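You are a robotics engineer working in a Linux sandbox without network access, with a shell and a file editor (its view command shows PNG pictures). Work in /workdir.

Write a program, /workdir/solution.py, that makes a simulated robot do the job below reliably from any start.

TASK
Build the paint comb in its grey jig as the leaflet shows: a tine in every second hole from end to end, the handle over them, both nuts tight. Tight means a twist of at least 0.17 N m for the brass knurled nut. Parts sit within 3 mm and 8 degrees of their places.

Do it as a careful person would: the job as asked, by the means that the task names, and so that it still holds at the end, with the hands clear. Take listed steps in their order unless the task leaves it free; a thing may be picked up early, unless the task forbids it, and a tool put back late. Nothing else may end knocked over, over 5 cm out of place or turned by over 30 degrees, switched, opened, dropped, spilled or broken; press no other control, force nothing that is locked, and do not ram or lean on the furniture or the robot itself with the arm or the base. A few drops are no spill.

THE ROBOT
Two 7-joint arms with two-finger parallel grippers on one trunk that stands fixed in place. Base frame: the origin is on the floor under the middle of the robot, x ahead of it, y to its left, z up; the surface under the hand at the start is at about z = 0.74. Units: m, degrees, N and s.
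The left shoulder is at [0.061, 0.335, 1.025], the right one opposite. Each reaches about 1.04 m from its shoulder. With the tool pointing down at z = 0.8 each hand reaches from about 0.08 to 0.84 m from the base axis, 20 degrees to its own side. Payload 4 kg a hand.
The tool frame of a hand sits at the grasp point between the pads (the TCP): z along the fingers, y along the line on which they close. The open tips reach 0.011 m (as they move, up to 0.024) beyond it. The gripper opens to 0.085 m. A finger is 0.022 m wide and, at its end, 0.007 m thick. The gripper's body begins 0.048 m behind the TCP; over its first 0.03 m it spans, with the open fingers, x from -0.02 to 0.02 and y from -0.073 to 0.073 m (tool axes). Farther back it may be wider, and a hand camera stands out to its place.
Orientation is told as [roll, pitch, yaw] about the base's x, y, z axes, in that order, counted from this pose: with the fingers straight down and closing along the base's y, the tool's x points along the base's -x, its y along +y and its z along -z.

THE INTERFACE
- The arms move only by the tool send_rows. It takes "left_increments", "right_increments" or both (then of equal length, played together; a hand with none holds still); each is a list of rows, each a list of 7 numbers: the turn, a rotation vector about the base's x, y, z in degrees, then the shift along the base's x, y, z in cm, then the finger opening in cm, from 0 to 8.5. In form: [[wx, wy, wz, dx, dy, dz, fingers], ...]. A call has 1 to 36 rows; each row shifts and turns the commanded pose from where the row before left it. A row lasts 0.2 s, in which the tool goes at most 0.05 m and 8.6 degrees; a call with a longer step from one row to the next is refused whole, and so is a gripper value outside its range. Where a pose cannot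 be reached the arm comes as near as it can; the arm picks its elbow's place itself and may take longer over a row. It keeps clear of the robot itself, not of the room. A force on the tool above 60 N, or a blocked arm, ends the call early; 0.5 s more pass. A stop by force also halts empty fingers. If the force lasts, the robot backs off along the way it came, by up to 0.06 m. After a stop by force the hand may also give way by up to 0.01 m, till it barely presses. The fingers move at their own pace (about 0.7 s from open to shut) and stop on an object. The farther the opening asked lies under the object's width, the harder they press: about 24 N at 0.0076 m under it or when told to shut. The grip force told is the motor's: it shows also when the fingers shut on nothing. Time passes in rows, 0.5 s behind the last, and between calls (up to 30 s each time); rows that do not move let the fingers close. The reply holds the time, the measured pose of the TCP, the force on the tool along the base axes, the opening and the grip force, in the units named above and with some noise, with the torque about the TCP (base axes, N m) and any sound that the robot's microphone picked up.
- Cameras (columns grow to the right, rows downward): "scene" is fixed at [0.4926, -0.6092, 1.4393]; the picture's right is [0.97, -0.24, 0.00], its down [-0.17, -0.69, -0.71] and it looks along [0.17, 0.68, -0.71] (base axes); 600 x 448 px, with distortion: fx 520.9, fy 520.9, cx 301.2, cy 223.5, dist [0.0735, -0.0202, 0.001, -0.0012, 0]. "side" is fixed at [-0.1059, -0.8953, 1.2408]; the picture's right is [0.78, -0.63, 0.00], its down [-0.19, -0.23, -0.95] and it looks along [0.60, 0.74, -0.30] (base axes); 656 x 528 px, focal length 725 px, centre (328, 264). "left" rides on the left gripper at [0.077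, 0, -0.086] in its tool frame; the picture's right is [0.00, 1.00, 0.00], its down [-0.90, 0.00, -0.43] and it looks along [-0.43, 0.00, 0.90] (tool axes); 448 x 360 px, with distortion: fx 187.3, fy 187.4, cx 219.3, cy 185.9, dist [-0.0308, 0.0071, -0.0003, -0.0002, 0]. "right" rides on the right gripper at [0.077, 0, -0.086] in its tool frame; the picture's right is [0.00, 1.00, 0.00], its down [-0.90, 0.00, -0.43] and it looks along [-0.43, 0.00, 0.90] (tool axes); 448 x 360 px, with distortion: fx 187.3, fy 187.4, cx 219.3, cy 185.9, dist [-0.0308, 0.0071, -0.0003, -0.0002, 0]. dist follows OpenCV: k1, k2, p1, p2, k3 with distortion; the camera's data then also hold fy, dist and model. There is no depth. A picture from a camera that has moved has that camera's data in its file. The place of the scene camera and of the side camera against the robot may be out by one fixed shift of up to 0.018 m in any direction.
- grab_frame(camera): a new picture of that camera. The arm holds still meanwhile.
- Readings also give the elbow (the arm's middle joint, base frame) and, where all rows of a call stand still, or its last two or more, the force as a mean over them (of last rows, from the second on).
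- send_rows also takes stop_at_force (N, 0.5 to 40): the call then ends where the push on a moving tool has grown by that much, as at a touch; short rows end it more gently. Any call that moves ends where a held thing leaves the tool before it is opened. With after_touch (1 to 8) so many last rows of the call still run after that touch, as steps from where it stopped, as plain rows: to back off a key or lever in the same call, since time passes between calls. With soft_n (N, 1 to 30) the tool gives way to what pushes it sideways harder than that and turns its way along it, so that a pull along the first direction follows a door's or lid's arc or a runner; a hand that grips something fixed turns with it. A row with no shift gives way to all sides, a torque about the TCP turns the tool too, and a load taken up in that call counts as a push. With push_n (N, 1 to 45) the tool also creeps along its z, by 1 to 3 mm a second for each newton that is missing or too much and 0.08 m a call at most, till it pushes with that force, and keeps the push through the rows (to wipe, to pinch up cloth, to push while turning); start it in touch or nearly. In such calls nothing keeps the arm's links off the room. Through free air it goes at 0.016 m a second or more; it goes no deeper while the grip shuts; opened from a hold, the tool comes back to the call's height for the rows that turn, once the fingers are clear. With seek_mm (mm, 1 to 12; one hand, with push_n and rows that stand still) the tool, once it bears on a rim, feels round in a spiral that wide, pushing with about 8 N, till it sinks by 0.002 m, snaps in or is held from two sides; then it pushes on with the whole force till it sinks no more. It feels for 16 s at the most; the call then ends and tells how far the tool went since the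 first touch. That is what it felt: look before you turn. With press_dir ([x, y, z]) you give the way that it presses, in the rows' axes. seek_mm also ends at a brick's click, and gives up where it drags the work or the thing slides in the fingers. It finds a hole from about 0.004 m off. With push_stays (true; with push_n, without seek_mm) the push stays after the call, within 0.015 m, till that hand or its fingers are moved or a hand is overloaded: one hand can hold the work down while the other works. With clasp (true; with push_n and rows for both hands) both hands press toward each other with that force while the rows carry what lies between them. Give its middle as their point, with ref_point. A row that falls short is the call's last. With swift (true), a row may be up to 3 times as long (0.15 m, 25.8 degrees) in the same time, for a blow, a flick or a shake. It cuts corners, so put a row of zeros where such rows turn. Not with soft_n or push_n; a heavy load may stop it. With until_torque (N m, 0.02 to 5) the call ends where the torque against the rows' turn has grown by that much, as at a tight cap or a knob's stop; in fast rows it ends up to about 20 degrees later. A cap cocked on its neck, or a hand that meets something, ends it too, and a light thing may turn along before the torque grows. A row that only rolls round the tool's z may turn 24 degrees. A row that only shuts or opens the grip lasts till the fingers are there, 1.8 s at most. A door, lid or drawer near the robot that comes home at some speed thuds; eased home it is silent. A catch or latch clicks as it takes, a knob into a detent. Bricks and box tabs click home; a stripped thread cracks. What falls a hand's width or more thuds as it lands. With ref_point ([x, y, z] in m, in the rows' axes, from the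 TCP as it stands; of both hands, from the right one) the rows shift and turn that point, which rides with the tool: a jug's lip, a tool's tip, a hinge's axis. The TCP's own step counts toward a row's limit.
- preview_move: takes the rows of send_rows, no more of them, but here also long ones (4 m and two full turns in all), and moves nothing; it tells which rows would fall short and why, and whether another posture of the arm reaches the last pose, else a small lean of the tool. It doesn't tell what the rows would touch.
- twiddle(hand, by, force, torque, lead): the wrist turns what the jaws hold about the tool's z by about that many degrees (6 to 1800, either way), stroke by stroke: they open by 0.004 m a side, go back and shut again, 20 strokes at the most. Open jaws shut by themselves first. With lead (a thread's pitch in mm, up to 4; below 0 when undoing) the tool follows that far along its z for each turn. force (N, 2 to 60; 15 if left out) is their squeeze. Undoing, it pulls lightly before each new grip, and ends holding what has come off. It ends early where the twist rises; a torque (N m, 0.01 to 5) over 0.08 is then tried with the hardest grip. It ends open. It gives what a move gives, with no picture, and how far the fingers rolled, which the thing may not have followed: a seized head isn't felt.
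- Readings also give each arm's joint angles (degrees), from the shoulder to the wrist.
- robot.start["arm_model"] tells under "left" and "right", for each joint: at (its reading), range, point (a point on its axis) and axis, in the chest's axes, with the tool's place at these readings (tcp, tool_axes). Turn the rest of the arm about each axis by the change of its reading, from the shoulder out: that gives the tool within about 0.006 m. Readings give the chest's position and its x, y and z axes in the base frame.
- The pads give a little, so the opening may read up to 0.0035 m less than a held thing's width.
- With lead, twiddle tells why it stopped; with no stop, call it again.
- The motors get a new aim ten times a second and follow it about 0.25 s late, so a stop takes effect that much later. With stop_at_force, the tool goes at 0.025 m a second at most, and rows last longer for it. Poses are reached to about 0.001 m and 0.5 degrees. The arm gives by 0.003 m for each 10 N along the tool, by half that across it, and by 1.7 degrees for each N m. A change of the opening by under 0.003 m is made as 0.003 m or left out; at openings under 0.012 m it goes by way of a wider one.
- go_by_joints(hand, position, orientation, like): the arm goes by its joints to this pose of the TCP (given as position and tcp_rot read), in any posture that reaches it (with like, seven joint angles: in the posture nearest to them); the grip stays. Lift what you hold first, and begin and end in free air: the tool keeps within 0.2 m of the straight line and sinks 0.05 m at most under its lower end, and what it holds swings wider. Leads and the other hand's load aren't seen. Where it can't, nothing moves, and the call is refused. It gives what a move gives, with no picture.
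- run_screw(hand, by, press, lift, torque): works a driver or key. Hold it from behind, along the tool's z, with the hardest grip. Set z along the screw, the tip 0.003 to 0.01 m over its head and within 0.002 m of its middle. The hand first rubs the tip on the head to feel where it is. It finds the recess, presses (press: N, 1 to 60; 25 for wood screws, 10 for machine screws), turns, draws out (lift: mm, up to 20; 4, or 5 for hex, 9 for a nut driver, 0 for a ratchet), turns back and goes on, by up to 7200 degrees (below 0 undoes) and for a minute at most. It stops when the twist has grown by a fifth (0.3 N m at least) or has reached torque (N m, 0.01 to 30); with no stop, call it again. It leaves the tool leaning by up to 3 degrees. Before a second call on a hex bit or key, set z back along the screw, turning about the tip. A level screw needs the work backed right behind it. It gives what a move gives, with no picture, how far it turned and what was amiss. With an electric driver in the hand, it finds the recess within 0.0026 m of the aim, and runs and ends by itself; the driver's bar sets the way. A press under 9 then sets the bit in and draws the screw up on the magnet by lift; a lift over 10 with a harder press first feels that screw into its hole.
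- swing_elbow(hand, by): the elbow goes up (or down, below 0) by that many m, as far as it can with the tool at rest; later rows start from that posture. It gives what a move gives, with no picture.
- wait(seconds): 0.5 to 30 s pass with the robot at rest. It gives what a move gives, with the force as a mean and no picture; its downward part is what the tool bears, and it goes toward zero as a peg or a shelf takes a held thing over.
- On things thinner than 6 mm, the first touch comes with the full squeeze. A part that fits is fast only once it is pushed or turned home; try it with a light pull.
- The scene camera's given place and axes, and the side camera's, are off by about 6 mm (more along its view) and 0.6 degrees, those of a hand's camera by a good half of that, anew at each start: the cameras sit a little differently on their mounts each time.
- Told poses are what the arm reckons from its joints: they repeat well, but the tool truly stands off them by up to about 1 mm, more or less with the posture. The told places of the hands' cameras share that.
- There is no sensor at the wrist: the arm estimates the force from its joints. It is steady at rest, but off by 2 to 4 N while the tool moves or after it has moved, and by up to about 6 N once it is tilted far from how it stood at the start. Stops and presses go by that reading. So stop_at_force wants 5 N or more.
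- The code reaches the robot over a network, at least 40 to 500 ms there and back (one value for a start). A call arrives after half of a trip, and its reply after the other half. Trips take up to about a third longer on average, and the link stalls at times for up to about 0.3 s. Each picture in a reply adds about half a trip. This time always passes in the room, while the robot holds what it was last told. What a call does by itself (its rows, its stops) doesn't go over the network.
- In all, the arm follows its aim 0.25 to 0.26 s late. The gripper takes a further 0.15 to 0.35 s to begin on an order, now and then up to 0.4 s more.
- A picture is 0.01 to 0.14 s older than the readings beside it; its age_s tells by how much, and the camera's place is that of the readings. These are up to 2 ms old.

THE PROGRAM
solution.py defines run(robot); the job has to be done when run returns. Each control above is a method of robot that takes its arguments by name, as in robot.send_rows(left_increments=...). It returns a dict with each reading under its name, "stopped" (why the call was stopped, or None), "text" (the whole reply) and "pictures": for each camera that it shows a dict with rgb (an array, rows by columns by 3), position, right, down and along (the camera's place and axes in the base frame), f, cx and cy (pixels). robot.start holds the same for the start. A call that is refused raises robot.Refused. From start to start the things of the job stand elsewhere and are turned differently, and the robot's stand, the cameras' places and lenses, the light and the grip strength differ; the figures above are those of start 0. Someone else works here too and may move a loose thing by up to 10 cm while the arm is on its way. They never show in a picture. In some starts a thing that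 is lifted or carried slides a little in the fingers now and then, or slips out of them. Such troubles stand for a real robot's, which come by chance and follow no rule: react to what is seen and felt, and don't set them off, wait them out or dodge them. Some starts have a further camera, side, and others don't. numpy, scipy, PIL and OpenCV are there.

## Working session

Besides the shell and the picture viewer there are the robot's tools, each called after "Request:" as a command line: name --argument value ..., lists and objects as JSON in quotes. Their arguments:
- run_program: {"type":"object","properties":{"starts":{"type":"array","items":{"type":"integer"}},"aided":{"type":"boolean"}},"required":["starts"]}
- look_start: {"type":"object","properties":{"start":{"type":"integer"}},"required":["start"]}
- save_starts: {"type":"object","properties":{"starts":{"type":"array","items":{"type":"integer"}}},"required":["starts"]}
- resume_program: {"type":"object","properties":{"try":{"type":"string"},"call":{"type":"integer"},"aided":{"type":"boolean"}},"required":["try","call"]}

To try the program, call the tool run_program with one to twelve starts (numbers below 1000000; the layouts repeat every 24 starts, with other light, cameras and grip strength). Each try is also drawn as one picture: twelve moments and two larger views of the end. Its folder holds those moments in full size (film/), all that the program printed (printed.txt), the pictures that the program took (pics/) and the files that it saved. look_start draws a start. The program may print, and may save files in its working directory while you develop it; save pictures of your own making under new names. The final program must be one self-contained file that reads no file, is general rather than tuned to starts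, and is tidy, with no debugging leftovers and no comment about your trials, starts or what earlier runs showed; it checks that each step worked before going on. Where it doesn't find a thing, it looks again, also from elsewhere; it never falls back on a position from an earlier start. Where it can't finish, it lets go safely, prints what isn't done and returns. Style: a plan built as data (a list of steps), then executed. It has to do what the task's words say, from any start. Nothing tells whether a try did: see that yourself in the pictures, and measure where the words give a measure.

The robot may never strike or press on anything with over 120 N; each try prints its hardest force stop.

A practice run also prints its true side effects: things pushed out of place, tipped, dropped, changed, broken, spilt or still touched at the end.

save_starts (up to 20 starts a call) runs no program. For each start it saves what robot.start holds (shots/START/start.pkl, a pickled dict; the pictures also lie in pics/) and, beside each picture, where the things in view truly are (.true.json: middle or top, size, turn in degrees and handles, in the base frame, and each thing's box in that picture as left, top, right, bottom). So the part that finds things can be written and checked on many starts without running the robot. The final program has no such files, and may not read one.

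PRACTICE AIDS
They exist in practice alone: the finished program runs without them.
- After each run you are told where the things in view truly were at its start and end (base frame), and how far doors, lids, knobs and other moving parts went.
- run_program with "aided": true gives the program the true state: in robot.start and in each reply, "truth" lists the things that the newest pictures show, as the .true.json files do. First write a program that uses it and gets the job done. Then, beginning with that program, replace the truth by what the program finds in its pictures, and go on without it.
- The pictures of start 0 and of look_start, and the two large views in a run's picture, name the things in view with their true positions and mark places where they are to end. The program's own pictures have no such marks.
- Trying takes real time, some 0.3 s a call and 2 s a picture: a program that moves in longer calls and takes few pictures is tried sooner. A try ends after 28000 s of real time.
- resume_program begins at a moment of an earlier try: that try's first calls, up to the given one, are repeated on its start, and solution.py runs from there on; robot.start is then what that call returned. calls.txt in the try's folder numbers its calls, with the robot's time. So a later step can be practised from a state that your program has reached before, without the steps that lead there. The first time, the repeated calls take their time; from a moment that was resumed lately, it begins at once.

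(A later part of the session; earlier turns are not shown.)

```bash
cd /workdir && cat src/a_geo.py src/b_vis.py
```

```text
"""Builds the paint comb in its jig: the bar, five tines, the handle and two nuts.

Poses are 4 x 4 matrices in the base frame, lengths are in metres and angles in degrees.
The frame of a hand sits at the TCP, with z towards the wrist, y along the line on which
the fingers close and x away from the camera. The frame of a thing sits under its middle,
with x along its length; that of a tine sits under its head.
"""
import copy
from contextlib import suppress
from dataclasses import dataclass, replace
from functools import lru_cache
from itertools import product
from math import acos, asin, atan2, cos, degrees, hypot, radians, sin, tan

import cv2
import numpy as np
from scipy import fft, ndimage
from scipy.spatial import ConvexHull, cKDTree
from scipy.spatial.transform import Rotation


# ------------------------------------------------------------------ geometry

def frame(position=(0, 0, 0), yaw=0.0, lean=0.0, roll=0.0):
    """A pose; with a positive lean a hand's fingers point forwards, along its x."""
    (cy, sy), (cl, sl), (cr, sr) = ((cos(radians(angle)), sin(radians(angle))) for angle in (yaw, lean, roll))
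    return np.array([[cy * cl, -cy * sl * sr - sy * cr, sy * sr - cy * sl * cr, position[0]],
                     [sy * cl, cy * cr - sy * sl * sr, -sy * sl * cr - cy * sr, position[1]],
                     [sl, cl * sr, cl * cr, position[2]],
                     [0, 0, 0, 1.0]])


def shift(x=0.0, y=0.0, z=0.0):
    return frame((x, y, z))


def raised(pose, height):
    return shift(z=height) @ pose


def angles(pose):
    """Yaw, lean and roll of a pose."""
    return np.degrees([atan2(pose[1, 0], pose[0, 0]), atan2(pose[2, 0], hypot(*pose[:2, 0])), atan2(*pose[2, 1:3])])


def bearing(vector):
    return degrees(atan2(vector[1], vector[0]))


def nudge(step):
    """The small motion given by a shift and a rotation vector in radians."""
    pose = np.eye(4)
    pose[:3, :3] = cv2.Rodrigues(np.array(step[3:], float))[0]
    pose[:3, 3] = step[:3]
    return pose


def inverse(pose):
    return np.linalg.inv(pose)


def apply(pose, points):
    return np.asarray(points, float) @ pose[:3, :3].T + pose[:3, 3]


def apart(one, other):
    """The level distance between two poses."""
    return float(np.linalg.norm(one[:2, 3] - other[:2, 3]))


def turn_between(one, other):
    return degrees(acos(np.clip((np.sum(one[:3, :3] * other[:3, :3]) - 1) / 2, -1, 1)))


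def tilt(pose):
    return degrees(acos(np.clip(pose[2, 2], -1, 1)))


def wrap(angle, period=360.0):
    return (angle + period / 2) % period - period / 2


def longest_direction(points, weights=None):
    return np.linalg.eigh(np.cov(np.transpose(points), aweights=weights))[1][:, -1]


def leeway(x, y, z, roll=0.0, lean=0.0, yaw=0.0):
    """How far a pose may be out along and about its own axes, in millimetres and degrees."""
    return np.r_[np.array([x, y, z]) / 1000, np.radians([roll, lean, yaw])]


def ramp(value, low, high):
    return np.clip((value - low) / (high - low), 0, 1)


def box(xs, ys, zs):
    return np.array([(x, y, z) for x in xs for y in ys for z in zs], float)


def drum(radius, zs, x=0.0):
    turn = np.linspace(0, 2 * np.pi, 20, endpoint=False)
    return np.array([(x + radius * np.cos(a), radius * np.sin(a), z) for a in turn for z in zs])


def span(half):
    return -half, half


# ------------------------------------------------------------------ the things

TABLE = 0.740
BOARD = TABLE + 0.009
NEAR_EDGE = 0.345             # nothing is laid on the table nearer to the robot than this
BEHIND_JIG = 0.13             # nor farther behind the jig's middle, where the leaflet stands
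RACK_HEIGHT = 0.050
POCKET_FLOOR = 0.052          # over the table
POCKET_DEPTH = 0.009
BAR_HEIGHT = 0.016
HOLE_PITCH = 0.0175
STUD_PLACES = (-0.094, 0.094)
STUD_HEIGHT = 0.031
SHAFT = 0.048
HEAD_HEIGHT = 0.011
LYING_TILT = 84.5             # of a tine that lies on its head's rim and its tip
LYING_HEIGHT = 0.0068         # of the middle of its head then
PLATE_HEIGHT = 0.019          # of the handle, where the nuts bear
NUT_HEIGHT = 0.011
THREAD_PITCH = 0.001
THREAD_LENGTH = 0.006         # from where a nut first rests down to the handle


@dataclass(frozen=True)
class Grip:
    """A place on a thing for the fingers."""
    centre: tuple
    axis: int                 # the axis of the thing along which they close; on round things 1 is any across its z
    width: float
    depth: float              # how far the fingertips go past the centre
    cost: float = 0.0


@dataclass(frozen=True, eq=False)
class Model:
    name: str
    tint: str                 # the colour class of its surface
    solids: tuple             # convex pieces, as their corners
    plan: tuple               # length and width seen from above, and the height of that outline
    levels: tuple             # the heights at which it stands upright, the likeliest first
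    freedom: np.ndarray       # how far it may be from a first guess
    least_score: float
    count: int = 1
    rods: tuple = ()          # thin steel parts, which its silhouette leaves out: x, radius and the ends' heights
    holes: tuple = ()
    bore: float = 0.0
    grips: tuple = ()

    @property
    def is_round(self):
        return self.plan[0] == self.plan[1]

    @property
    def middle(self):
        return np.array([0, 0, max(solid[:, 2].max() for solid in self.solids) / 2])

    def placed(self, pose):
        rods = [drum(radius, heights, x) for x, radius, heights in self.rods]
        return [apply(pose, solid) for solid in (*self.solids, *rods)]

    def moved(self, pose):
        return replace(self, solids=tuple(apply(pose, solid) for solid in self.solids), rods=(),
                       holes=tuple(apply(pose, hole) for hole in self.holes))


JIG = Model("jig", "dark",
            (box(span(0.135), span(0.05), (0, 0.010)),
             *(box((s * 0.0875, s * 0.1158), span(0.0205), (0.010, POCKET_FLOOR + POCKET_DEPTH)) for s in (-1, 1))),
            (0.27, 0.10, 0.010), (TABLE,), leeway(10, 10, 0, 0, 0, 4), 0.6)
BAR = Model("bar", "beech", (box(span(0.11), span(0.014), (0, BAR_HEIGHT)),),
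            (0.22, 0.030, 0.012), (BOARD, TABLE), leeway(10, 10, 5, 0, 1.5, 4), 0.55,
            rods=tuple((x, 0.003, (BAR_HEIGHT, BAR_HEIGHT + STUD_HEIGHT)) for x in STUD_PLACES),
            holes=tuple((k * HOLE_PITCH, 0, BAR_HEIGHT) for k in range(-4, 5)), bore=0.0044,
            grips=tuple(Grip((x, 0, 0.008), axis, width, depth, 400 * abs(x)) for x in (0, -0.03, 0.03, -0.06, 0.06)
                        for axis, width, depth in ((1, 0.028, 0.004), (2, BAR_HEIGHT, 0.001))))
HANDLE = Model("handle", "teal",
               (box(span(0.1098), span(0.0138), (HEAD_HEIGHT, PLATE_HEIGHT)),
                box(span(0.042), span(0.0077), (PLATE_HEIGHT, 0.0442)),
                *(box((s * 0.082, s * 0.1098), span(0.0138), (0, HEAD_HEIGHT)) for s in (-1, 1))),
               (0.22, 0.030, 0.017), (BOARD, TABLE), leeway(10, 10, 5, 0, 2.5, 4), 0.55,
               holes=tuple((x, 0, PLATE_HEIGHT) for x in STUD_PLACES), bore=0.007,
               grips=(Grip((0, 0, 0.0316), 1, 0.018, 0.0086),
                      *(Grip((x, 0, 0.0278), 2, 0.0335, 0.003, 400 * abs(x)) for x in (0, -0.028, 0.028)),
                      *(Grip((x, 0, 0.015), 1, 0.028, 0.004, 40 + 400 * abs(x)) for x in (0, -0.06, 0.06))))
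RACK = Model("rack", "beech", (box(span(0.11), span(0.011), (0, RACK_HEIGHT)),),
             (0.22, 0.030, 0.040), (BOARD,), leeway(10, 10, 0, 0, 0, 4), 0.5)
TINE = Model("tine", "green", (drum(0.0063, (0, HEAD_HEIGHT)),),
             (0.014, 0.014, 0.0055), (BOARD + RACK_HEIGHT, TABLE + POCKET_FLOOR + BAR_HEIGHT), leeway(5, 5, 0), 0.6,
             count=5, rods=((0, 0.002, (-SHAFT, 0)),),
             grips=(Grip((0, 0, 0.0055), 1, 0.013, 0.0038), Grip((0, 0, -0.0185), 2, SHAFT + HEAD_HEIGHT, 0.0032, 170),
                    Grip((0, 0, -0.015), 1, 0.004, 0.0034, 200), Grip((0, 0, -0.028), 1, 0.004, 0.0023, 220)))
NUT = Model("nut", "brass", (drum(0.0123, (0, NUT_HEIGHT)),),
            (0.026, 0.026, 0.0055), (BOARD, TABLE), leeway(5, 5, 0), 0.6, count=2,
            grips=(Grip((0, 0, 0.0055), 1, 0.0245, 0.0035),))
STUD = Model("stud", "not teal", (drum(0.003, (0, STUD_HEIGHT - PLATE_HEIGHT)),),
             (0.006, 0.006, 0.012), (), leeway(2.5, 2.5, 0), 0.5)
OTHER_FACE = frame((0, 0, NUT_HEIGHT), roll=180)


def on_clear_table(pose):
    """Whether a thing lies on the strip of bare table in front of the robot."""
    return pose[0, 3] < 0.425 and pose[2, 3] < TABLE + 0.015


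@lru_cache(maxsize=64)
def filling(model):
    """Points that fill a thing."""
    points = []
    for solid in model.placed(np.eye(4)):
        low, high = solid.min(0), solid.max(0)
        inside = box(*(np.linspace(a, b, int((b - a) / 0.008) + 2) for a, b in zip(low, high)))
        if len(solid) > 8:
            out = inside[:, :2] - (low + high)[:2] / 2
            inside[:, :2] -= out * (1 - (high - low)[0] / np.maximum(2 * np.hypot(*out.T), (high - low)[0]))[:, None]
        points.append(inside)
    return np.vstack(points)


# ------------------------------------------------------------------ the gripper

def fingertip(opening):
    """How far the fingertips reach beyond the TCP."""
    return np.sqrt(0.0568 ** 2 - (opening / 2 - 0.00545) ** 2) - 0.032


def finger_solids(opening):
    """The fingers and their links, as convex pieces in the frame of the hand."""
    tip, half = -fingertip(opening), opening / 2
    solids = [box(span(0.02), span(0.04), (0.055, 0.08))]
    for s in (-1, 1):
        pad = box(span(0.011), (s * half, s * (half + 0.007)), (tip, tip + 0.038))
        back = box(span(0.008), (s * (half + 0.007), s * (half + 0.018)), (tip + 0.014, tip + 0.05))
        joint = box(span(0.0195), (s * (half + 0.003), s * (half + 0.016)), (tip + 0.044, tip + 0.06))
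        link = box(span(0.014), (s * (half + 0.016), s * (half + 0.036)), (tip + 0.046, tip + 0.06))
        knuckle = box(span(0.0195), (s * 0.010, s * (0.045 + half / 2)), (0.066, 0.08))
        solids += [np.vstack([pad, back]), np.vstack([joint, link, knuckle])]
    return solids


@lru_cache
def gripper_hulls(opening):
    body = box(span(0.045), span(0.045), (0.08, 0.25))
    camera = box((-0.105, -0.04), span(0.045), (0.072, 0.125))
    return [(solid, np.unique(ConvexHull(solid).equations.round(6), axis=0))
            for solid in finger_solids(opening) + [body, camera]]


def lowest(solids):
    return min(solid[:, 2].min() for solid in solids)


def underside(hand_pose, opening):
    """The height of the gripper's lowest point."""
    return lowest(apply(hand_pose, solid) for solid, _ in gripper_hulls(opening))


def clearance(hand_pose, opening, points):
    """The distance from the gripper to the nearest of the points, up to a centimetre; those under it do not count."""
    local = apply(inverse(hand_pose), points[points[:, 2] > underside(hand_pose, opening) - 0.001])
    local = local[(abs(local[:, 1]) < 0.09) & (abs(local[:, 0] + 0.03) < 0.085)]
    return min((faces[:, :3] @ local.T + faces[:, 3:]).max(0).min(initial=0.01) for _, faces in gripper_hulls(opening))


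@lru_cache(maxsize=None)
def grasp(grip, lean):
    """The pose of a leaning hand, counted from a grip's centre, which lies midway between the pads' edges."""
    slope = max(tan(radians(abs(lean))), 1e-6)
    ahead = (min(grip.depth / slope, 0.022 * hypot(1, slope) - grip.depth * slope) - grip.depth * slope) / 2
    sign = 1 if lean > 0 else -1
    return frame((-sign * ahead, 0, -grip.depth), lean=lean) @ shift(sign * 0.011, 0, fingertip(grip.width))


# ------------------------------------------------------------------ seeing

class View:
    """One picture of a hand's camera, with its colour classes and the part that the hand hides."""

    def __init__(self, picture, hand_pose, opening, mount):
        u, _, vt = np.linalg.svd(np.array([picture["right"], picture["down"], picture["along"]], float).T)
        self.told = np.eye(4)
        self.told[:3, :3], self.told[:3, 3] = u @ vt, picture["position"]
        self.focal = np.array([picture["f"], picture.get("fy", picture["f"])])
        self.centre = np.array([picture["cx"], picture["cy"]])
        self.dist = np.array(picture.get("dist", np.zeros(5)), float)
        self.remount(mount)
        self.rgb = cv2.GaussianBlur(np.asarray(picture["rgb"], np.float32), (0, 0), 0.6)
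        self.open = np.ones(self.rgb.shape[:2], np.float32)
        self.hide([apply(hand_pose, solid) for solid in finger_solids(opening)])
        self.tints = self._classify()
        self.items = remember_view(picture, hand_pose, opening, mount) #DBG

    def remount(self, mount):
        self.camera = self.told @ mount
        self.to_camera = inverse(self.camera)

    def _classify(self):
        """Colour classes from 0 to 1, judged against the grey of the table."""
        shades = np.log(self.rgb + 4) @ np.float32([(1, 0, 1 / 3), (-1, -1, 1 / 3), (0, 1, 1 / 3)])
        red, blue, light = np.moveaxis(shades, 2, 0)
        table = (self.open > 0) & (abs(red) < 0.15) & (abs(blue - 0.05) < 0.14) & (light > 4.5) & (light < 5.45)
        if table.sum() > 500:
            red, blue, light = np.moveaxis(shades - np.median(shades[table], 0), 2, 0)
        else:
            red, blue, light = red, blue - 0.05, light - 5.0
        plain = ramp(abs(red) + abs(blue - 0.03), 0.30, 0.18)
        yellow = ramp(-blue - 1.6 * red, 0.12, 0.35) * ramp(red, -0.12, -0.02)
        teal = ramp(red, -0.08, -0.35) * ramp(blue - 0.3 * red, -0.08, 0.04)
        return {"dark": ramp(light, -0.05, -0.55) * plain,
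                "beech": ramp(red + 0.35 * blue, 0.085, 0.145) * ramp(red, 0.10, 0.18),
                "board": ramp(np.hypot(red - 0.18, blue + 0.29), 0.12, 0.06),
                "teal": teal,
                "not teal": 1 - teal,
                "green": ramp(red, 0.05, -0.30) * ramp(blue - 0.3 * red, -0.03, -0.12),
                "brass": np.maximum(yellow, ramp(light, 0.33, 0.45) * ramp(red, 0.14, 0.08))}

    def project(self, points):
        local = apply(self.to_camera, points)
        depth = np.maximum(local[..., 2], 0.005)
        x, y = np.clip(local[..., 0] / depth, -9, 9), np.clip(local[..., 1] / depth, -9, 9)
        k1, k2, p1, p2, k3 = self.dist
        r = np.minimum(x * x + y * y, 3.0)
        scale = 1 + r * (k1 + r * (k2 + r * k3))
        return np.stack([x * scale + 2 * p1 * x * y + p2 * (r + 2 * x * x),
                         y * scale + 2 * p2 * x * y + p1 * (r + 2 * y * y)], -1) * self.focal + self.centre

    def hide(self, solids):
        """Leaves out the parts of the picture that these convex solids cover."""
        for solid in solids:
            hull = cv2.convexHull(np.round(self.project(solid)).astype(np.int32))
            cv2.fillConvexPoly(self.open, hull, 0.0)
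            cv2.polylines(self.open, [hull], True, 0.0, 3)

    def without(self, solids, above=0.0):
        view = copy.copy(self)
        view.open = self.open.copy()
< truncated lines 344-485 >
...                               slopes.T @ (weights * error))
    step = np.zeros(len(step))
    step[free] = scaled * freedom[free]
    return step


def consensus(sights, guess, freedom):
    """The step from a guess that puts most of the silhouettes on edges. A sight is a view and a model."""
    reach, slopes, merits = 24, [], []
    for view, model in sights:
        marks, _, merit = profiles(view, model, guess, reach)
        slopes.append(gradient(lambda step: marks.misses(guess @ nudge(step)), freedom, np.zeros(6)))
        merits.append(merit * (marks.worth @ (0.6, 0.4))[:, None] / len(sights))
    slopes, merits = np.vstack(slopes).astype(np.float32), np.vstack(merits)
    scatter = np.random.default_rng(0).normal(size=(2400, slopes.shape[1])).astype(np.float32)
    best, rows = 0 * scatter[:1], np.arange(len(slopes))
    for scale in (1, 0.3, 0.1, 0.04):
        blur = np.clip(0.4 * scale * np.linalg.norm(slopes, axis=1).mean(), 1, 6)
        trials = np.vstack([best, np.resize(best, scatter.shape) + scale * scatter])
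        columns = np.clip(2 * (trials @ slopes.T + reach) + 0.5, 0, 4 * reach).astype(np.intp)
        scores = ndimage.gaussian_filter1d(merits, blur)[rows, columns].sum(1) * np.hypot(1, blur / 2)
        best = trials[np.argsort(0.01 * (trials ** 2).sum(1) - scores)[:int(60 * scale) + 4]]
    step = np.zeros(6)
    step[freedom > 0] = best[0] * freedom[freedom > 0]
    return step


def polish(sights, guess, freedom, step, finder, reaches):
    """Draws a step from a guess onto marks. Returns the step and how well it agrees, from 0 to 1."""
    for reach in reaches:
        found = [finder(view, model, guess @ nudge(step), reach) for view, model in sights]
        step = solve(lambda trial: np.hstack([marks.misses(guess @ nudge(trial)) / marks.spread for marks in found]),
                     freedom, step)
    return step, np.mean([marks.agreement(guess @ nudge(step)) for marks in found])


def fit(sights, guess, freedom):
    """Fits a thing by its silhouette and then, more finely, by its holes. Returns its pose and a score up to 1."""
    sights = [(view, model) for view, model in sights
              if view.shows(view.project(apply(guess, filling(model)))).mean() > 0.1]
    if not sights:
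        return guess, 0.0
    step, score = polish(sights, guess, freedom, consensus(sights, guess, freedom), edge_marks, (2, 1.5))
    pose = guess @ nudge(step)
    drilled = [(view, model) for view, model in sights if model.holes]
    if drilled and score > 0.2:
        step, agreement = polish(drilled, pose, freedom / 4, np.zeros(6), hole_marks, (3, 2))
        if agreement > 0.6:
            return pose @ nudge(step), score + 0.3 * (1 - score)
    return pose, score


def refit(view, model, guess, freedom):
    return fit([(view, model)], guess, freedom)


def recheck(view, model, pose, freedom):
    """Fits a thing again, however it lies, with a freedom that is counted from the level."""
    level = frame(pose[:3, 3], angles(pose)[0])
    lie = inverse(level) @ pose
    found, score = refit(view, model.moved(lie), level, freedom)
    return found @ lie, score


def candidates(view, model, level, around, radius):
    """Level poses, best first, where the model's plan covers a patch of its own colour."""
    length, width, height = model.plan
    cell = 0.003 if length > 0.1 else 0.0015
    count = fft.next_fast_len(int((2 * radius + length + 0.03) / cell))
    axis = (np.arange(count) - count // 2) * cell
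    x, y = np.meshgrid(axis, axis)
    pixels = view.project(np.dstack([x + around[0], y + around[1], np.full(x.shape, level + height)]))
    evidence = (view.sample(view.tints[model.tint], pixels) - 0.4) * view.shows(pixels)
    spectrum = fft.rfft2(evidence.astype(np.float32))
    best, yaws = np.full(x.shape, -1.0), np.zeros(x.shape)
    for yaw in np.arange(0, 180, 4) if length > width else [0]:
        c, s = np.cos(np.radians(yaw)), np.sin(np.radians(yaw))
        outside = (np.maximum(abs(c * x + s * y) - length / 2, abs(c * y - s * x) - width / 2)
                   if length > width else np.hypot(x, y) - width / 2)
        inner, band = outside < 0, (outside > 0.003) & (outside < 0.003 + min(0.012, width / 2))
        kernel = fft.ifftshift(inner / inner.sum() - band / band.sum()).astype(np.float32)
        score = fft.irfft2(spectrum * fft.rfft2(kernel), x.shape)
        yaws[score > best] = yaw
        best = np.maximum(best, score)
    best[np.hypot(x, y) > radius] = -1
    poses = []
    while len(poses) < model.count + 2 and best.max() > 0.25:
        k = np.unravel_index(best.argmax(), best.shape)
        poses.append(frame((x[k] + around[0], y[k] + around[1], level), yaws[k]))
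        best[np.hypot(x - x[k], y - y[k]) < max(0.015, length / 3)] = -1
    return poses


def distinct(model, fits):
    """Of poses with their scores, the good ones that are not the same thing again, the surest first."""
    poses = []
    for pose, score in sorted(fits, key=lambda entry: -entry[1]):
        if score > model.least_score and all(apart(pose, other) > model.plan[1] * 0.7 for other in poses):
            poses.append(pose)
    return poses[:model.count]


def find(view, model, around, radius):
    """The poses of the upright things of this kind that one view shows within a radius of a pose."""
    fits = [refit(view, model, guess, model.freedom)
            for guess in candidates(view, model, model.levels[0], around[:2, 3], radius)]
    trace("find", model.name, [(brief(p), round(q, 2)) for p, q in fits if q > 0.3]) #DBG
    view.items += [(model, p, "%.2f" % q) for p, q in fits] #DBG
    return distinct(model, fits)


def rod_evidence(views, starts, ends, radius):
    """How much each of these lines looks like a thin steel rod, from 0 to 1."""
    points = starts[:, None] + np.linspace(0.1, 0.95, 12)[:, None] * (ends - starts)[:, None]
    total, count = 0.0, 5.0
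    for view in views:
        pixels = view.project(points)
        along = pixels[:, -1] - pixels[:, 0]
        length = np.linalg.norm(along, axis=1, keepdims=True) + 1e-6
        half = view.focal[0] * radius / np.maximum(apply(view.to_camera, points)[..., 2:], 0.05)
        across = half * (-1, -0.45, 0, 0.45, 1) + (-1.8, 0, 0, 0, 1.8)
        lines = pixels[:, :, None] + across[..., None] * (along[:, ::-1] * (1, -1) / length)[:, None, None]
        shades = view.sample(view.rgb, lines) @ np.float32([(1 / 3, 1), (1 / 3, 0), (1 / 3, -1)])
        inner, outer = shades[:, :, 1:-1], shades[:, :, (0, -1)]
        brighter, darker = inner.max(2) - outer.max(2), outer.min(2) - inner.min(2)
        excess = np.maximum(brighter[..., 0], 0) + np.maximum(darker, 0).sum(2)
        shown = view.shows(pixels) & (length > 5 * half[:, 0])
        total = total + (ramp(excess / (outer[..., 0].mean(2) + 20), 0.02, 0.25) * shown).sum(1)
        count = count + shown.sum(1)
    return total / count


def carve(views, model, around, radius, solids):
    """Lumps of the model's colour that the views agree on, each as its middle and its longest direction."""
    cell = 0.003 if model.is_round else 0.005
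    axis = np.arange(-radius, radius, cell)
    grid = np.stack(np.meshgrid(axis + around[0, 3], axis + around[1, 3], np.arange(TABLE + 0.003, 0.89, cell)), -1)
    votes = 0
    for view in views:
        tinted = ramp(view.tints[model.tint], 0.2, 0.6)
        verdicts = tinted * view.open - 0.7 * (1 - tinted) * view.without(solids).open
        votes = votes + view.sample(verdicts, view.project(grid))
    labels, _ = ndimage.label(votes > 1.2)
    lumps = []
    for number, part in enumerate(ndimage.find_objects(labels), 1):
        inside = labels[part] == number
        points, weights = grid[part][inside], (votes[part][inside] - 1) ** 2
        if 0.02 < len(points) * cell ** 3 / np.prod(np.ptp(np.vstack(model.solids), axis=0)) < 12:
            lumps.append((weights.sum(), np.average(points, 0, weights), longest_direction(points, weights)))
    return [lump[1:] for lump in sorted(lumps, key=lambda lump: -lump[0])[:model.count + 3]]


def coverage(views, model, pose):
    """How well a round thing's colour fills its silhouettes and ends there, from 0 to 1."""
    inside, outside = [], []
    for view in views:
        points, directions = outline(view, model, pose)
        centre = view.project(apply(pose, model.middle))
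        spokes = view.project(apply(pose, points)) - centre
        for values, pixels in ((inside, centre + np.multiply.outer((0.35, 0.55, 0.75), spokes)),
                               (outside, centre + 1.3 * spokes + 1.5 * directions)):
            values.extend(view.sample(view.tints[model.tint], pixels)[view.shows(pixels)])
    return sum(inside) / (len(inside) + 40) - sum(outside) / (len(outside) + 13)


def fit_upright(views, model, middle):
    """Fits a round thing that stands upright about there; it is set on its level if that is near."""
    sights = [(view, model) for view in views]
    pose, score = fit(sights, frame(middle - model.middle), leeway(3, 3, 4))
    level = min(model.levels, key=lambda level: abs(level - pose[2, 3]))
    if abs(level - pose[2, 3]) < 0.003:
        return fit(sights, raised(pose, level - pose[2, 3]), leeway(2, 2, 0))
    return pose, score


def fit_tine(views, middle):
    """Fits a tine by its head and, unless it hangs in a hole, by its shaft."""
    def shaft(yaws, leans):
        poses = np.array([frame(middle, yaw, lean) for yaw in yaws for lean in leans])
        axes = poses[:, :3, 2]
        evidence = rod_evidence(views, middle - axes * 0.008, middle - axes * (SHAFT + 0.004), 0.002)
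        evidence *= middle[2] - axes[:, 2] * (SHAFT + TINE.middle[2]) > TABLE - 0.004
        best = (evidence * (1 - 0.5 * ramp(-axes[:, 2], 0, 0.4))).argmax()   # a tip seldom points up
        return poses[best] @ shift(*-TINE.middle), evidence[best]

    upright, score = fit_upright(views, TINE, middle)
    middle = apply(upright, TINE.middle)
    pose, evidence = shaft(range(0, 360, 4), range(0, 181, 4))
    if middle[2] > TINE.levels[0] and (evidence < 0.5 or tilt(pose) < 15):
        return upright, score
    for spread in (6, 3):
        pose, score = fit([(view, TINE) for view in views], pose, leeway(2, 2, 2))
        middle = apply(pose, TINE.middle)
        steps = np.linspace(-spread, spread, 13)
        pose, evidence = shaft(bearing(-pose[:3, 2]) + steps, tilt(pose) + 2 * steps)
    trace("shaft", brief(pose), round(tilt(pose), 1), round(middle[2] * 1000, 1), round(score, 2), round(evidence, 2)) #DBG
    level = min((TABLE, BOARD), key=lambda level: abs(level + LYING_HEIGHT - middle[2]))
    if abs(level + LYING_HEIGHT - middle[2]) < 0.003:
        lean = LYING_TILT if abs(tilt(pose) - LYING_TILT) < (20 if on_clear_table(pose) else 7) else tilt(pose)
        pose = frame((*middle[:2], level + LYING_HEIGHT), bearing(-pose[:3, 2]), lean) @ shift(*-TINE.middle)
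    return pose, np.sqrt(score * ramp(evidence, 0.1, 0.5))


def fit_nut(views, middle):
    """Fits a nut that lies flat or else stands on its rim or leans."""
    pose, score = fit_upright(views, NUT, middle)
    if score > 0.7:
        return pose, score
    guesses = [frame(middle, yaw, lean) @ shift(*-NUT.middle) for lean in (30, 80) for yaw in range(0, 360, 45)]
    other, agreement = max((fit([(view, NUT) for view in views], guess, leeway(3, 3, 3, 12, 12)) for guess in guesses),
                           key=lambda entry: entry[1])
    return (other, agreement - 0.1) if agreement - 0.1 > score else (pose, score)


def fit_long(views, model, middle, direction):
    """Fits a long thing, trying each way in which it may be rolled about its length."""
    sights = [(view, model) for view in views]
    fits = []
    for roll in (0, 90, -90, 30, -30, 60, -60, 120, -120, 150, -150, 180):
        guess = frame(middle, bearing(direction), degrees(asin(direction[2])), roll) @ shift(*-model.middle * 0.8)
        pose, score = fit(sights, guess, leeway(15, 5, 5, 10 if roll else 0, 3, 2))
        if score > 0.2:
            pose, score = fit(sights, pose, leeway(6, 2, 2, 5 if roll else 0, 1, 1))
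        if model.rods:
            ends = np.array([apply(pose, [(x, 0, z) for z in heights]) for x, _, heights in model.rods])
            score *= 0.6 + 0.4 * ramp(rod_evidence(views, ends[:, 0], ends[:, 1], 0.003).mean(), 0.1, 0.6)
        fits.append((pose, score if roll else score + 0.1 * score))
        if fits[0][1] > 0.85:
            break
    return max(fits, key=lambda entry: entry[1])


def locate(views, model, around, radius, known):
    """Poses and scores of things of this kind, however they lie, that several views show among known things."""
    solids = [solid for other, pose in known for solid in other.placed(pose)]
    alike = [apply(pose, solid) for other, pose in known if other.tint == model.tint for solid in other.solids]
    views = [view.without(alike) for view in views]
    fits = []
    for middle, direction in carve(views, model, around, radius, solids):
        clear = [view.without(solids, above=middle[2] + 0.015) for view in views]
        if model.is_round:
            pose, score = (fit_tine if model is TINE else fit_nut)(clear, middle)
            fits.append((pose, 0.5 * score + 0.65 * coverage(clear, model, pose)))
        else:
            fits.append(fit_long(clear, model, middle, direction))
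    trace("locate", model.name, [(brief(p), round(q, 2)) for p, q in fits]) #DBG
    for view in views: view.items += [(model, p, "%.2f" % q) for p, q in fits] #DBG
    return fits


def board_points(views, around):
    """Points just under the top of the boards, as far as the views show these round a pose."""
    xs, ys = (0.004 * (round(middle / 0.004) + np.arange(-40, 41)) for middle in around[:2, 3])
    grid = box(xs, ys, (BOARD - 0.002,)).reshape(len(xs), len(ys), 3)
    votes = sum(view.sample((view.tints["board"] - 0.4) * view.open, view.project(grid)) for view in views)
    return grid[ndimage.binary_dilation(votes > 1)]


def adjust_mount(things, freedom, points, sightings):
    """Finds how a camera truly sits on its hand from things that it saw from several sides.

    A sighting is a view, a thing's number and the pixels of these points of it.
    Returns the mount, the things as they were found and the typical miss in pixels.
    """
    def placed(step):
        return [thing @ nudge(part) for thing, part in zip(things, step[6:].reshape(-1, 6))]

    def misses(step):
        poses = placed(step)
        for view in {view for view, _, _ in sightings}:
            view.remount(nudge(step[:6]))
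        return np.ravel([view.project(apply(poses[k], points)) - pixels for view, k, pixels in sightings])

    freedom = np.r_[leeway(3, 3, 6, 0.4, 0.4, 0.4), np.tile(freedom, len(things))]
    step = np.zeros(len(freedom))
    for _ in range(4):
        step = solve(lambda trial: misses(trial) / 0.3, freedom, step)
    return nudge(step[:6]), placed(step), float(np.percentile(abs(misses(step)), 80))
```

```bash
cd /workdir && sed -n 60,210p src/b_vis.py
```

```text
    def without(self, solids, above=0.0):
        view = copy.copy(self)
        view.open = self.open.copy()
        view.hide([solid for solid in solids if solid[:, 2].max() > above])
        return view

    @staticmethod
    def sample(image, pixels):
        pixels = np.asarray(pixels, np.float32)
        flat = pixels.reshape(len(pixels), -1, 2)
        values = cv2.remap(np.asarray(image, np.float32), flat[..., 0], flat[..., 1], cv2.INTER_LINEAR)
        return values.reshape(pixels.shape[:-1] + image.shape[2:])

    def shows(self, pixels):
        return self.sample(self.open, pixels) > 0.99


@dataclass
class Marks:
    """Points of a model, each measured in a view along one direction."""
    view: View
    points: np.ndarray
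    directions: np.ndarray
    places: np.ndarray
    spread: float             # pixels
    worth: np.ndarray         # what each mark adds to the proof of the sides, and of the ends

    def misses(self, pose):
        return (self.view.project(apply(pose, self.points)) * self.directions).sum(1) - self.places

    def agreement(self, pose):
        sides, ends = self.worth[abs(self.misses(pose)) < 1.2].sum(0)
        return min(sides, 1) * (0.4 + 0.6 * min(ends, 1))


def outline(view, model, pose):
    """Points on the model's silhouette and the outward directions there."""
    hulls = []
    for solid in model.solids:
        pixels = view.project(apply(pose, solid))
        order = cv2.convexHull(pixels.astype(np.float32), returnPoints=False).ravel()
        corners, pixels = solid[order], pixels[order]
        sides = np.roll(pixels, -1, 0) - pixels
        lengths = np.linalg.norm(sides, axis=1) + 1e-9
        hulls.append((corners, pixels, np.c_[sides[:, 1], -sides[:, 0]] / lengths[:, None], lengths))
    points, directions = [], []
    for corners, _, normals, lengths in hulls:
        counts = np.clip(np.round(lengths / 2.5), 1, 80).astype(int)
        side = np.repeat(np.arange(len(counts)), counts)
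        along = np.concatenate([(np.arange(n) + 0.5) / n for n in counts])[:, None]
        points.append(corners[side] * (1 - along) + np.roll(corners, -1, 0)[side] * along)
        directions.append(normals[side])
    points, directions = np.vstack(points), np.vstack(directions)
    beyond = view.project(apply(pose, points)) + 0.7 * directions
    free = np.ones(len(points), bool)
    for _, pixels, normals, _ in hulls:
        free &= (beyond @ normals.T - (pixels * normals).sum(1)).max(1) > 0
    return points[free], directions[free]


def profiles(view, model, pose, reach):
    """Looks along lines across the silhouette. Returns its marks, the lines' steps and how edge-like these are."""
    points, directions = outline(view, model, pose)
    pixels = view.project(apply(pose, points))
    steps = np.arange(-reach - 2, reach + 2.1, 0.5)
    lines = pixels[:, None] + steps[None, :, None] * directions[:, None]
    colour, tint, shown = view.sample(view.rgb, lines), view.sample(view.tints[model.tint], lines), view.shows(lines)
    slope = np.linalg.norm(colour[:, 2:] - colour[:, :-2], axis=2)
    crest = (slope / (ndimage.maximum_filter1d(slope, 7) + 1e-6)) ** 2
    sharp = slope / (ndimage.uniform_filter1d(colour[:, 1:-1].mean(2), 13) + 4)
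    # beside a dark thing there may be a shadow that is darker still
    if model.tint == "dark":
        leaving = ramp(tint[:, :-8], 0.0, 0.2) * ramp(sharp[:, 3:-3], 0.03, 0.11)
    else:
        leaving = ramp(tint[:, :-8] - tint[:, 8:], 0.1, 0.5) * ramp(sharp[:, 3:-3], 0.005, 0.04)
    shown = shown[:, :-8] & shown[:, 8:]
    merit = np.where(shown, crest[:, 3:-3] * leaving, 0.25)
    in_view = shown[:, shown.shape[1] // 2]
    lengthwise = view.project(apply(pose, points + (0.001, 0, 0))) - pixels
    at_end = abs((lengthwise * directions).sum(1)) > 0.6 * np.linalg.norm(lengthwise, axis=1)
    groups = np.c_[~at_end, at_end] | model.is_round
    worth = groups / np.maximum(groups[in_view].sum(0), np.maximum(groups.sum(0) * (0.4, 0.25), 1))
    return Marks(view, points, directions, (pixels * directions).sum(1), 0.5, worth), steps[4:-4], merit


def edge_marks(view, model, pose, reach):
    """Finds the model's silhouette within reach pixels of where the pose puts it."""
    marks, steps, merit = profiles(view, model, pose, reach + 1)
    best = (merit * np.exp(-0.5 * (steps / (reach + 0.5)) ** 2))[:, 2:-2].argmax(1)
    window = best[:, None] + np.arange(5)
    peak = np.take_along_axis(merit, window, 1)
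    weights = np.maximum(peak - 0.4 * peak.max(1, keepdims=True), 0) + 1e-9
    found = peak[:, 2] > 0.35
    places = marks.places + (weights * steps[window]).sum(1) / weights.sum(1)
    worth = marks.worth[found]
    if model.is_round:
        worth[:, 1] = 1 / max(found.sum(), 1)
    return Marks(view, marks.points[found], marks.directions[found], places[found], marks.spread, worth)


def hole_marks(view, model, pose, reach):
    """Finds the model's holes, as colourless spots, within reach pixels of where the pose puts them."""
    points, places, expected = [], [], 0
    for hole in model.holes:
        centre = apply(pose, hole)
        pixel = view.project(centre)
        radius = view.focal[0] * model.bore / 2 / max(apply(view.to_camera, centre)[2], 0.05)
        size = int(reach + 1.7 * radius + 3)
        grid = np.dstack(np.meshgrid(np.arange(-size, size + 1), np.arange(-size, size + 1))) + np.round(pixel)
        distance = np.linalg.norm(grid - pixel, axis=2)
        if radius < 1.4 or not view.shows(grid)[distance < radius + 2].all():
            continue
        expected += 1
        colour = view.sample(view.rgb, grid) @ np.float32((-1, 1, 0) if model.tint == "teal" else (1, 0, -1))
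        palest = np.where(distance <= reach, cv2.GaussianBlur(colour, (0, 0), 0.6 * radius), np.inf).argmin()
        spot = grid.reshape(-1, 2)[palest]
        for _ in range(2):
            distance = np.linalg.norm(grid - spot, axis=2)
            core, ring = distance < 1.2 * radius + 1.2, abs(distance - 1.3 * radius - 2) < 1
            around = np.median(colour[ring])
            depth = around - colour[core].min()
            weights = ramp(around - colour, 0.25 * depth, 0.6 * depth + 1e-6) * core + 1e-9
            spot = (weights[..., None] * grid).sum((0, 1)) / weights.sum()
        if depth > 0.15 * around > 0 and np.percentile(colour[ring], 15) > around - 0.6 * depth:
            points += [hole, hole]
            places += list(spot)
    return Marks(view, np.reshape(points, (-1, 3)), np.tile(np.eye(2), (len(points) // 2, 1)), np.array(places),
                 0.15, np.full((len(points), 2), 0.5 / max(expected, 1)))


def gradient(misses, freedom, step):
    """How the misses change when each part of a step changes by as much as it is free to."""
    error = misses(step)
    return np.array([misses(step + 0.01 * change) - error for change in np.diag(freedom)[freedom > 0]]).T / 0.01


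def solve(misses, freedom, step):
    """Improves a step by robust least squares; each of its parts is expected to lie within its freedom."""
    free, slopes = freedom > 0, gradient(misses, freedom, step)
    scaled = step[free] / freedom[free]
    error = misses(step) - slopes @ scaled
    for tolerance in (8, 4, 2, 2, 2):
        weights = 1 / (1 + ((error + slopes @ scaled) / tolerance) ** 2)
        scaled = -np.linalg.solve(slopes.T @ (weights[:, None] * slopes) + np.eye(free.sum()),
                                  slopes.T @ (weights * error))
    step = np.zeros(len(step))
    step[free] = scaled * freedom[free]
    return step
```

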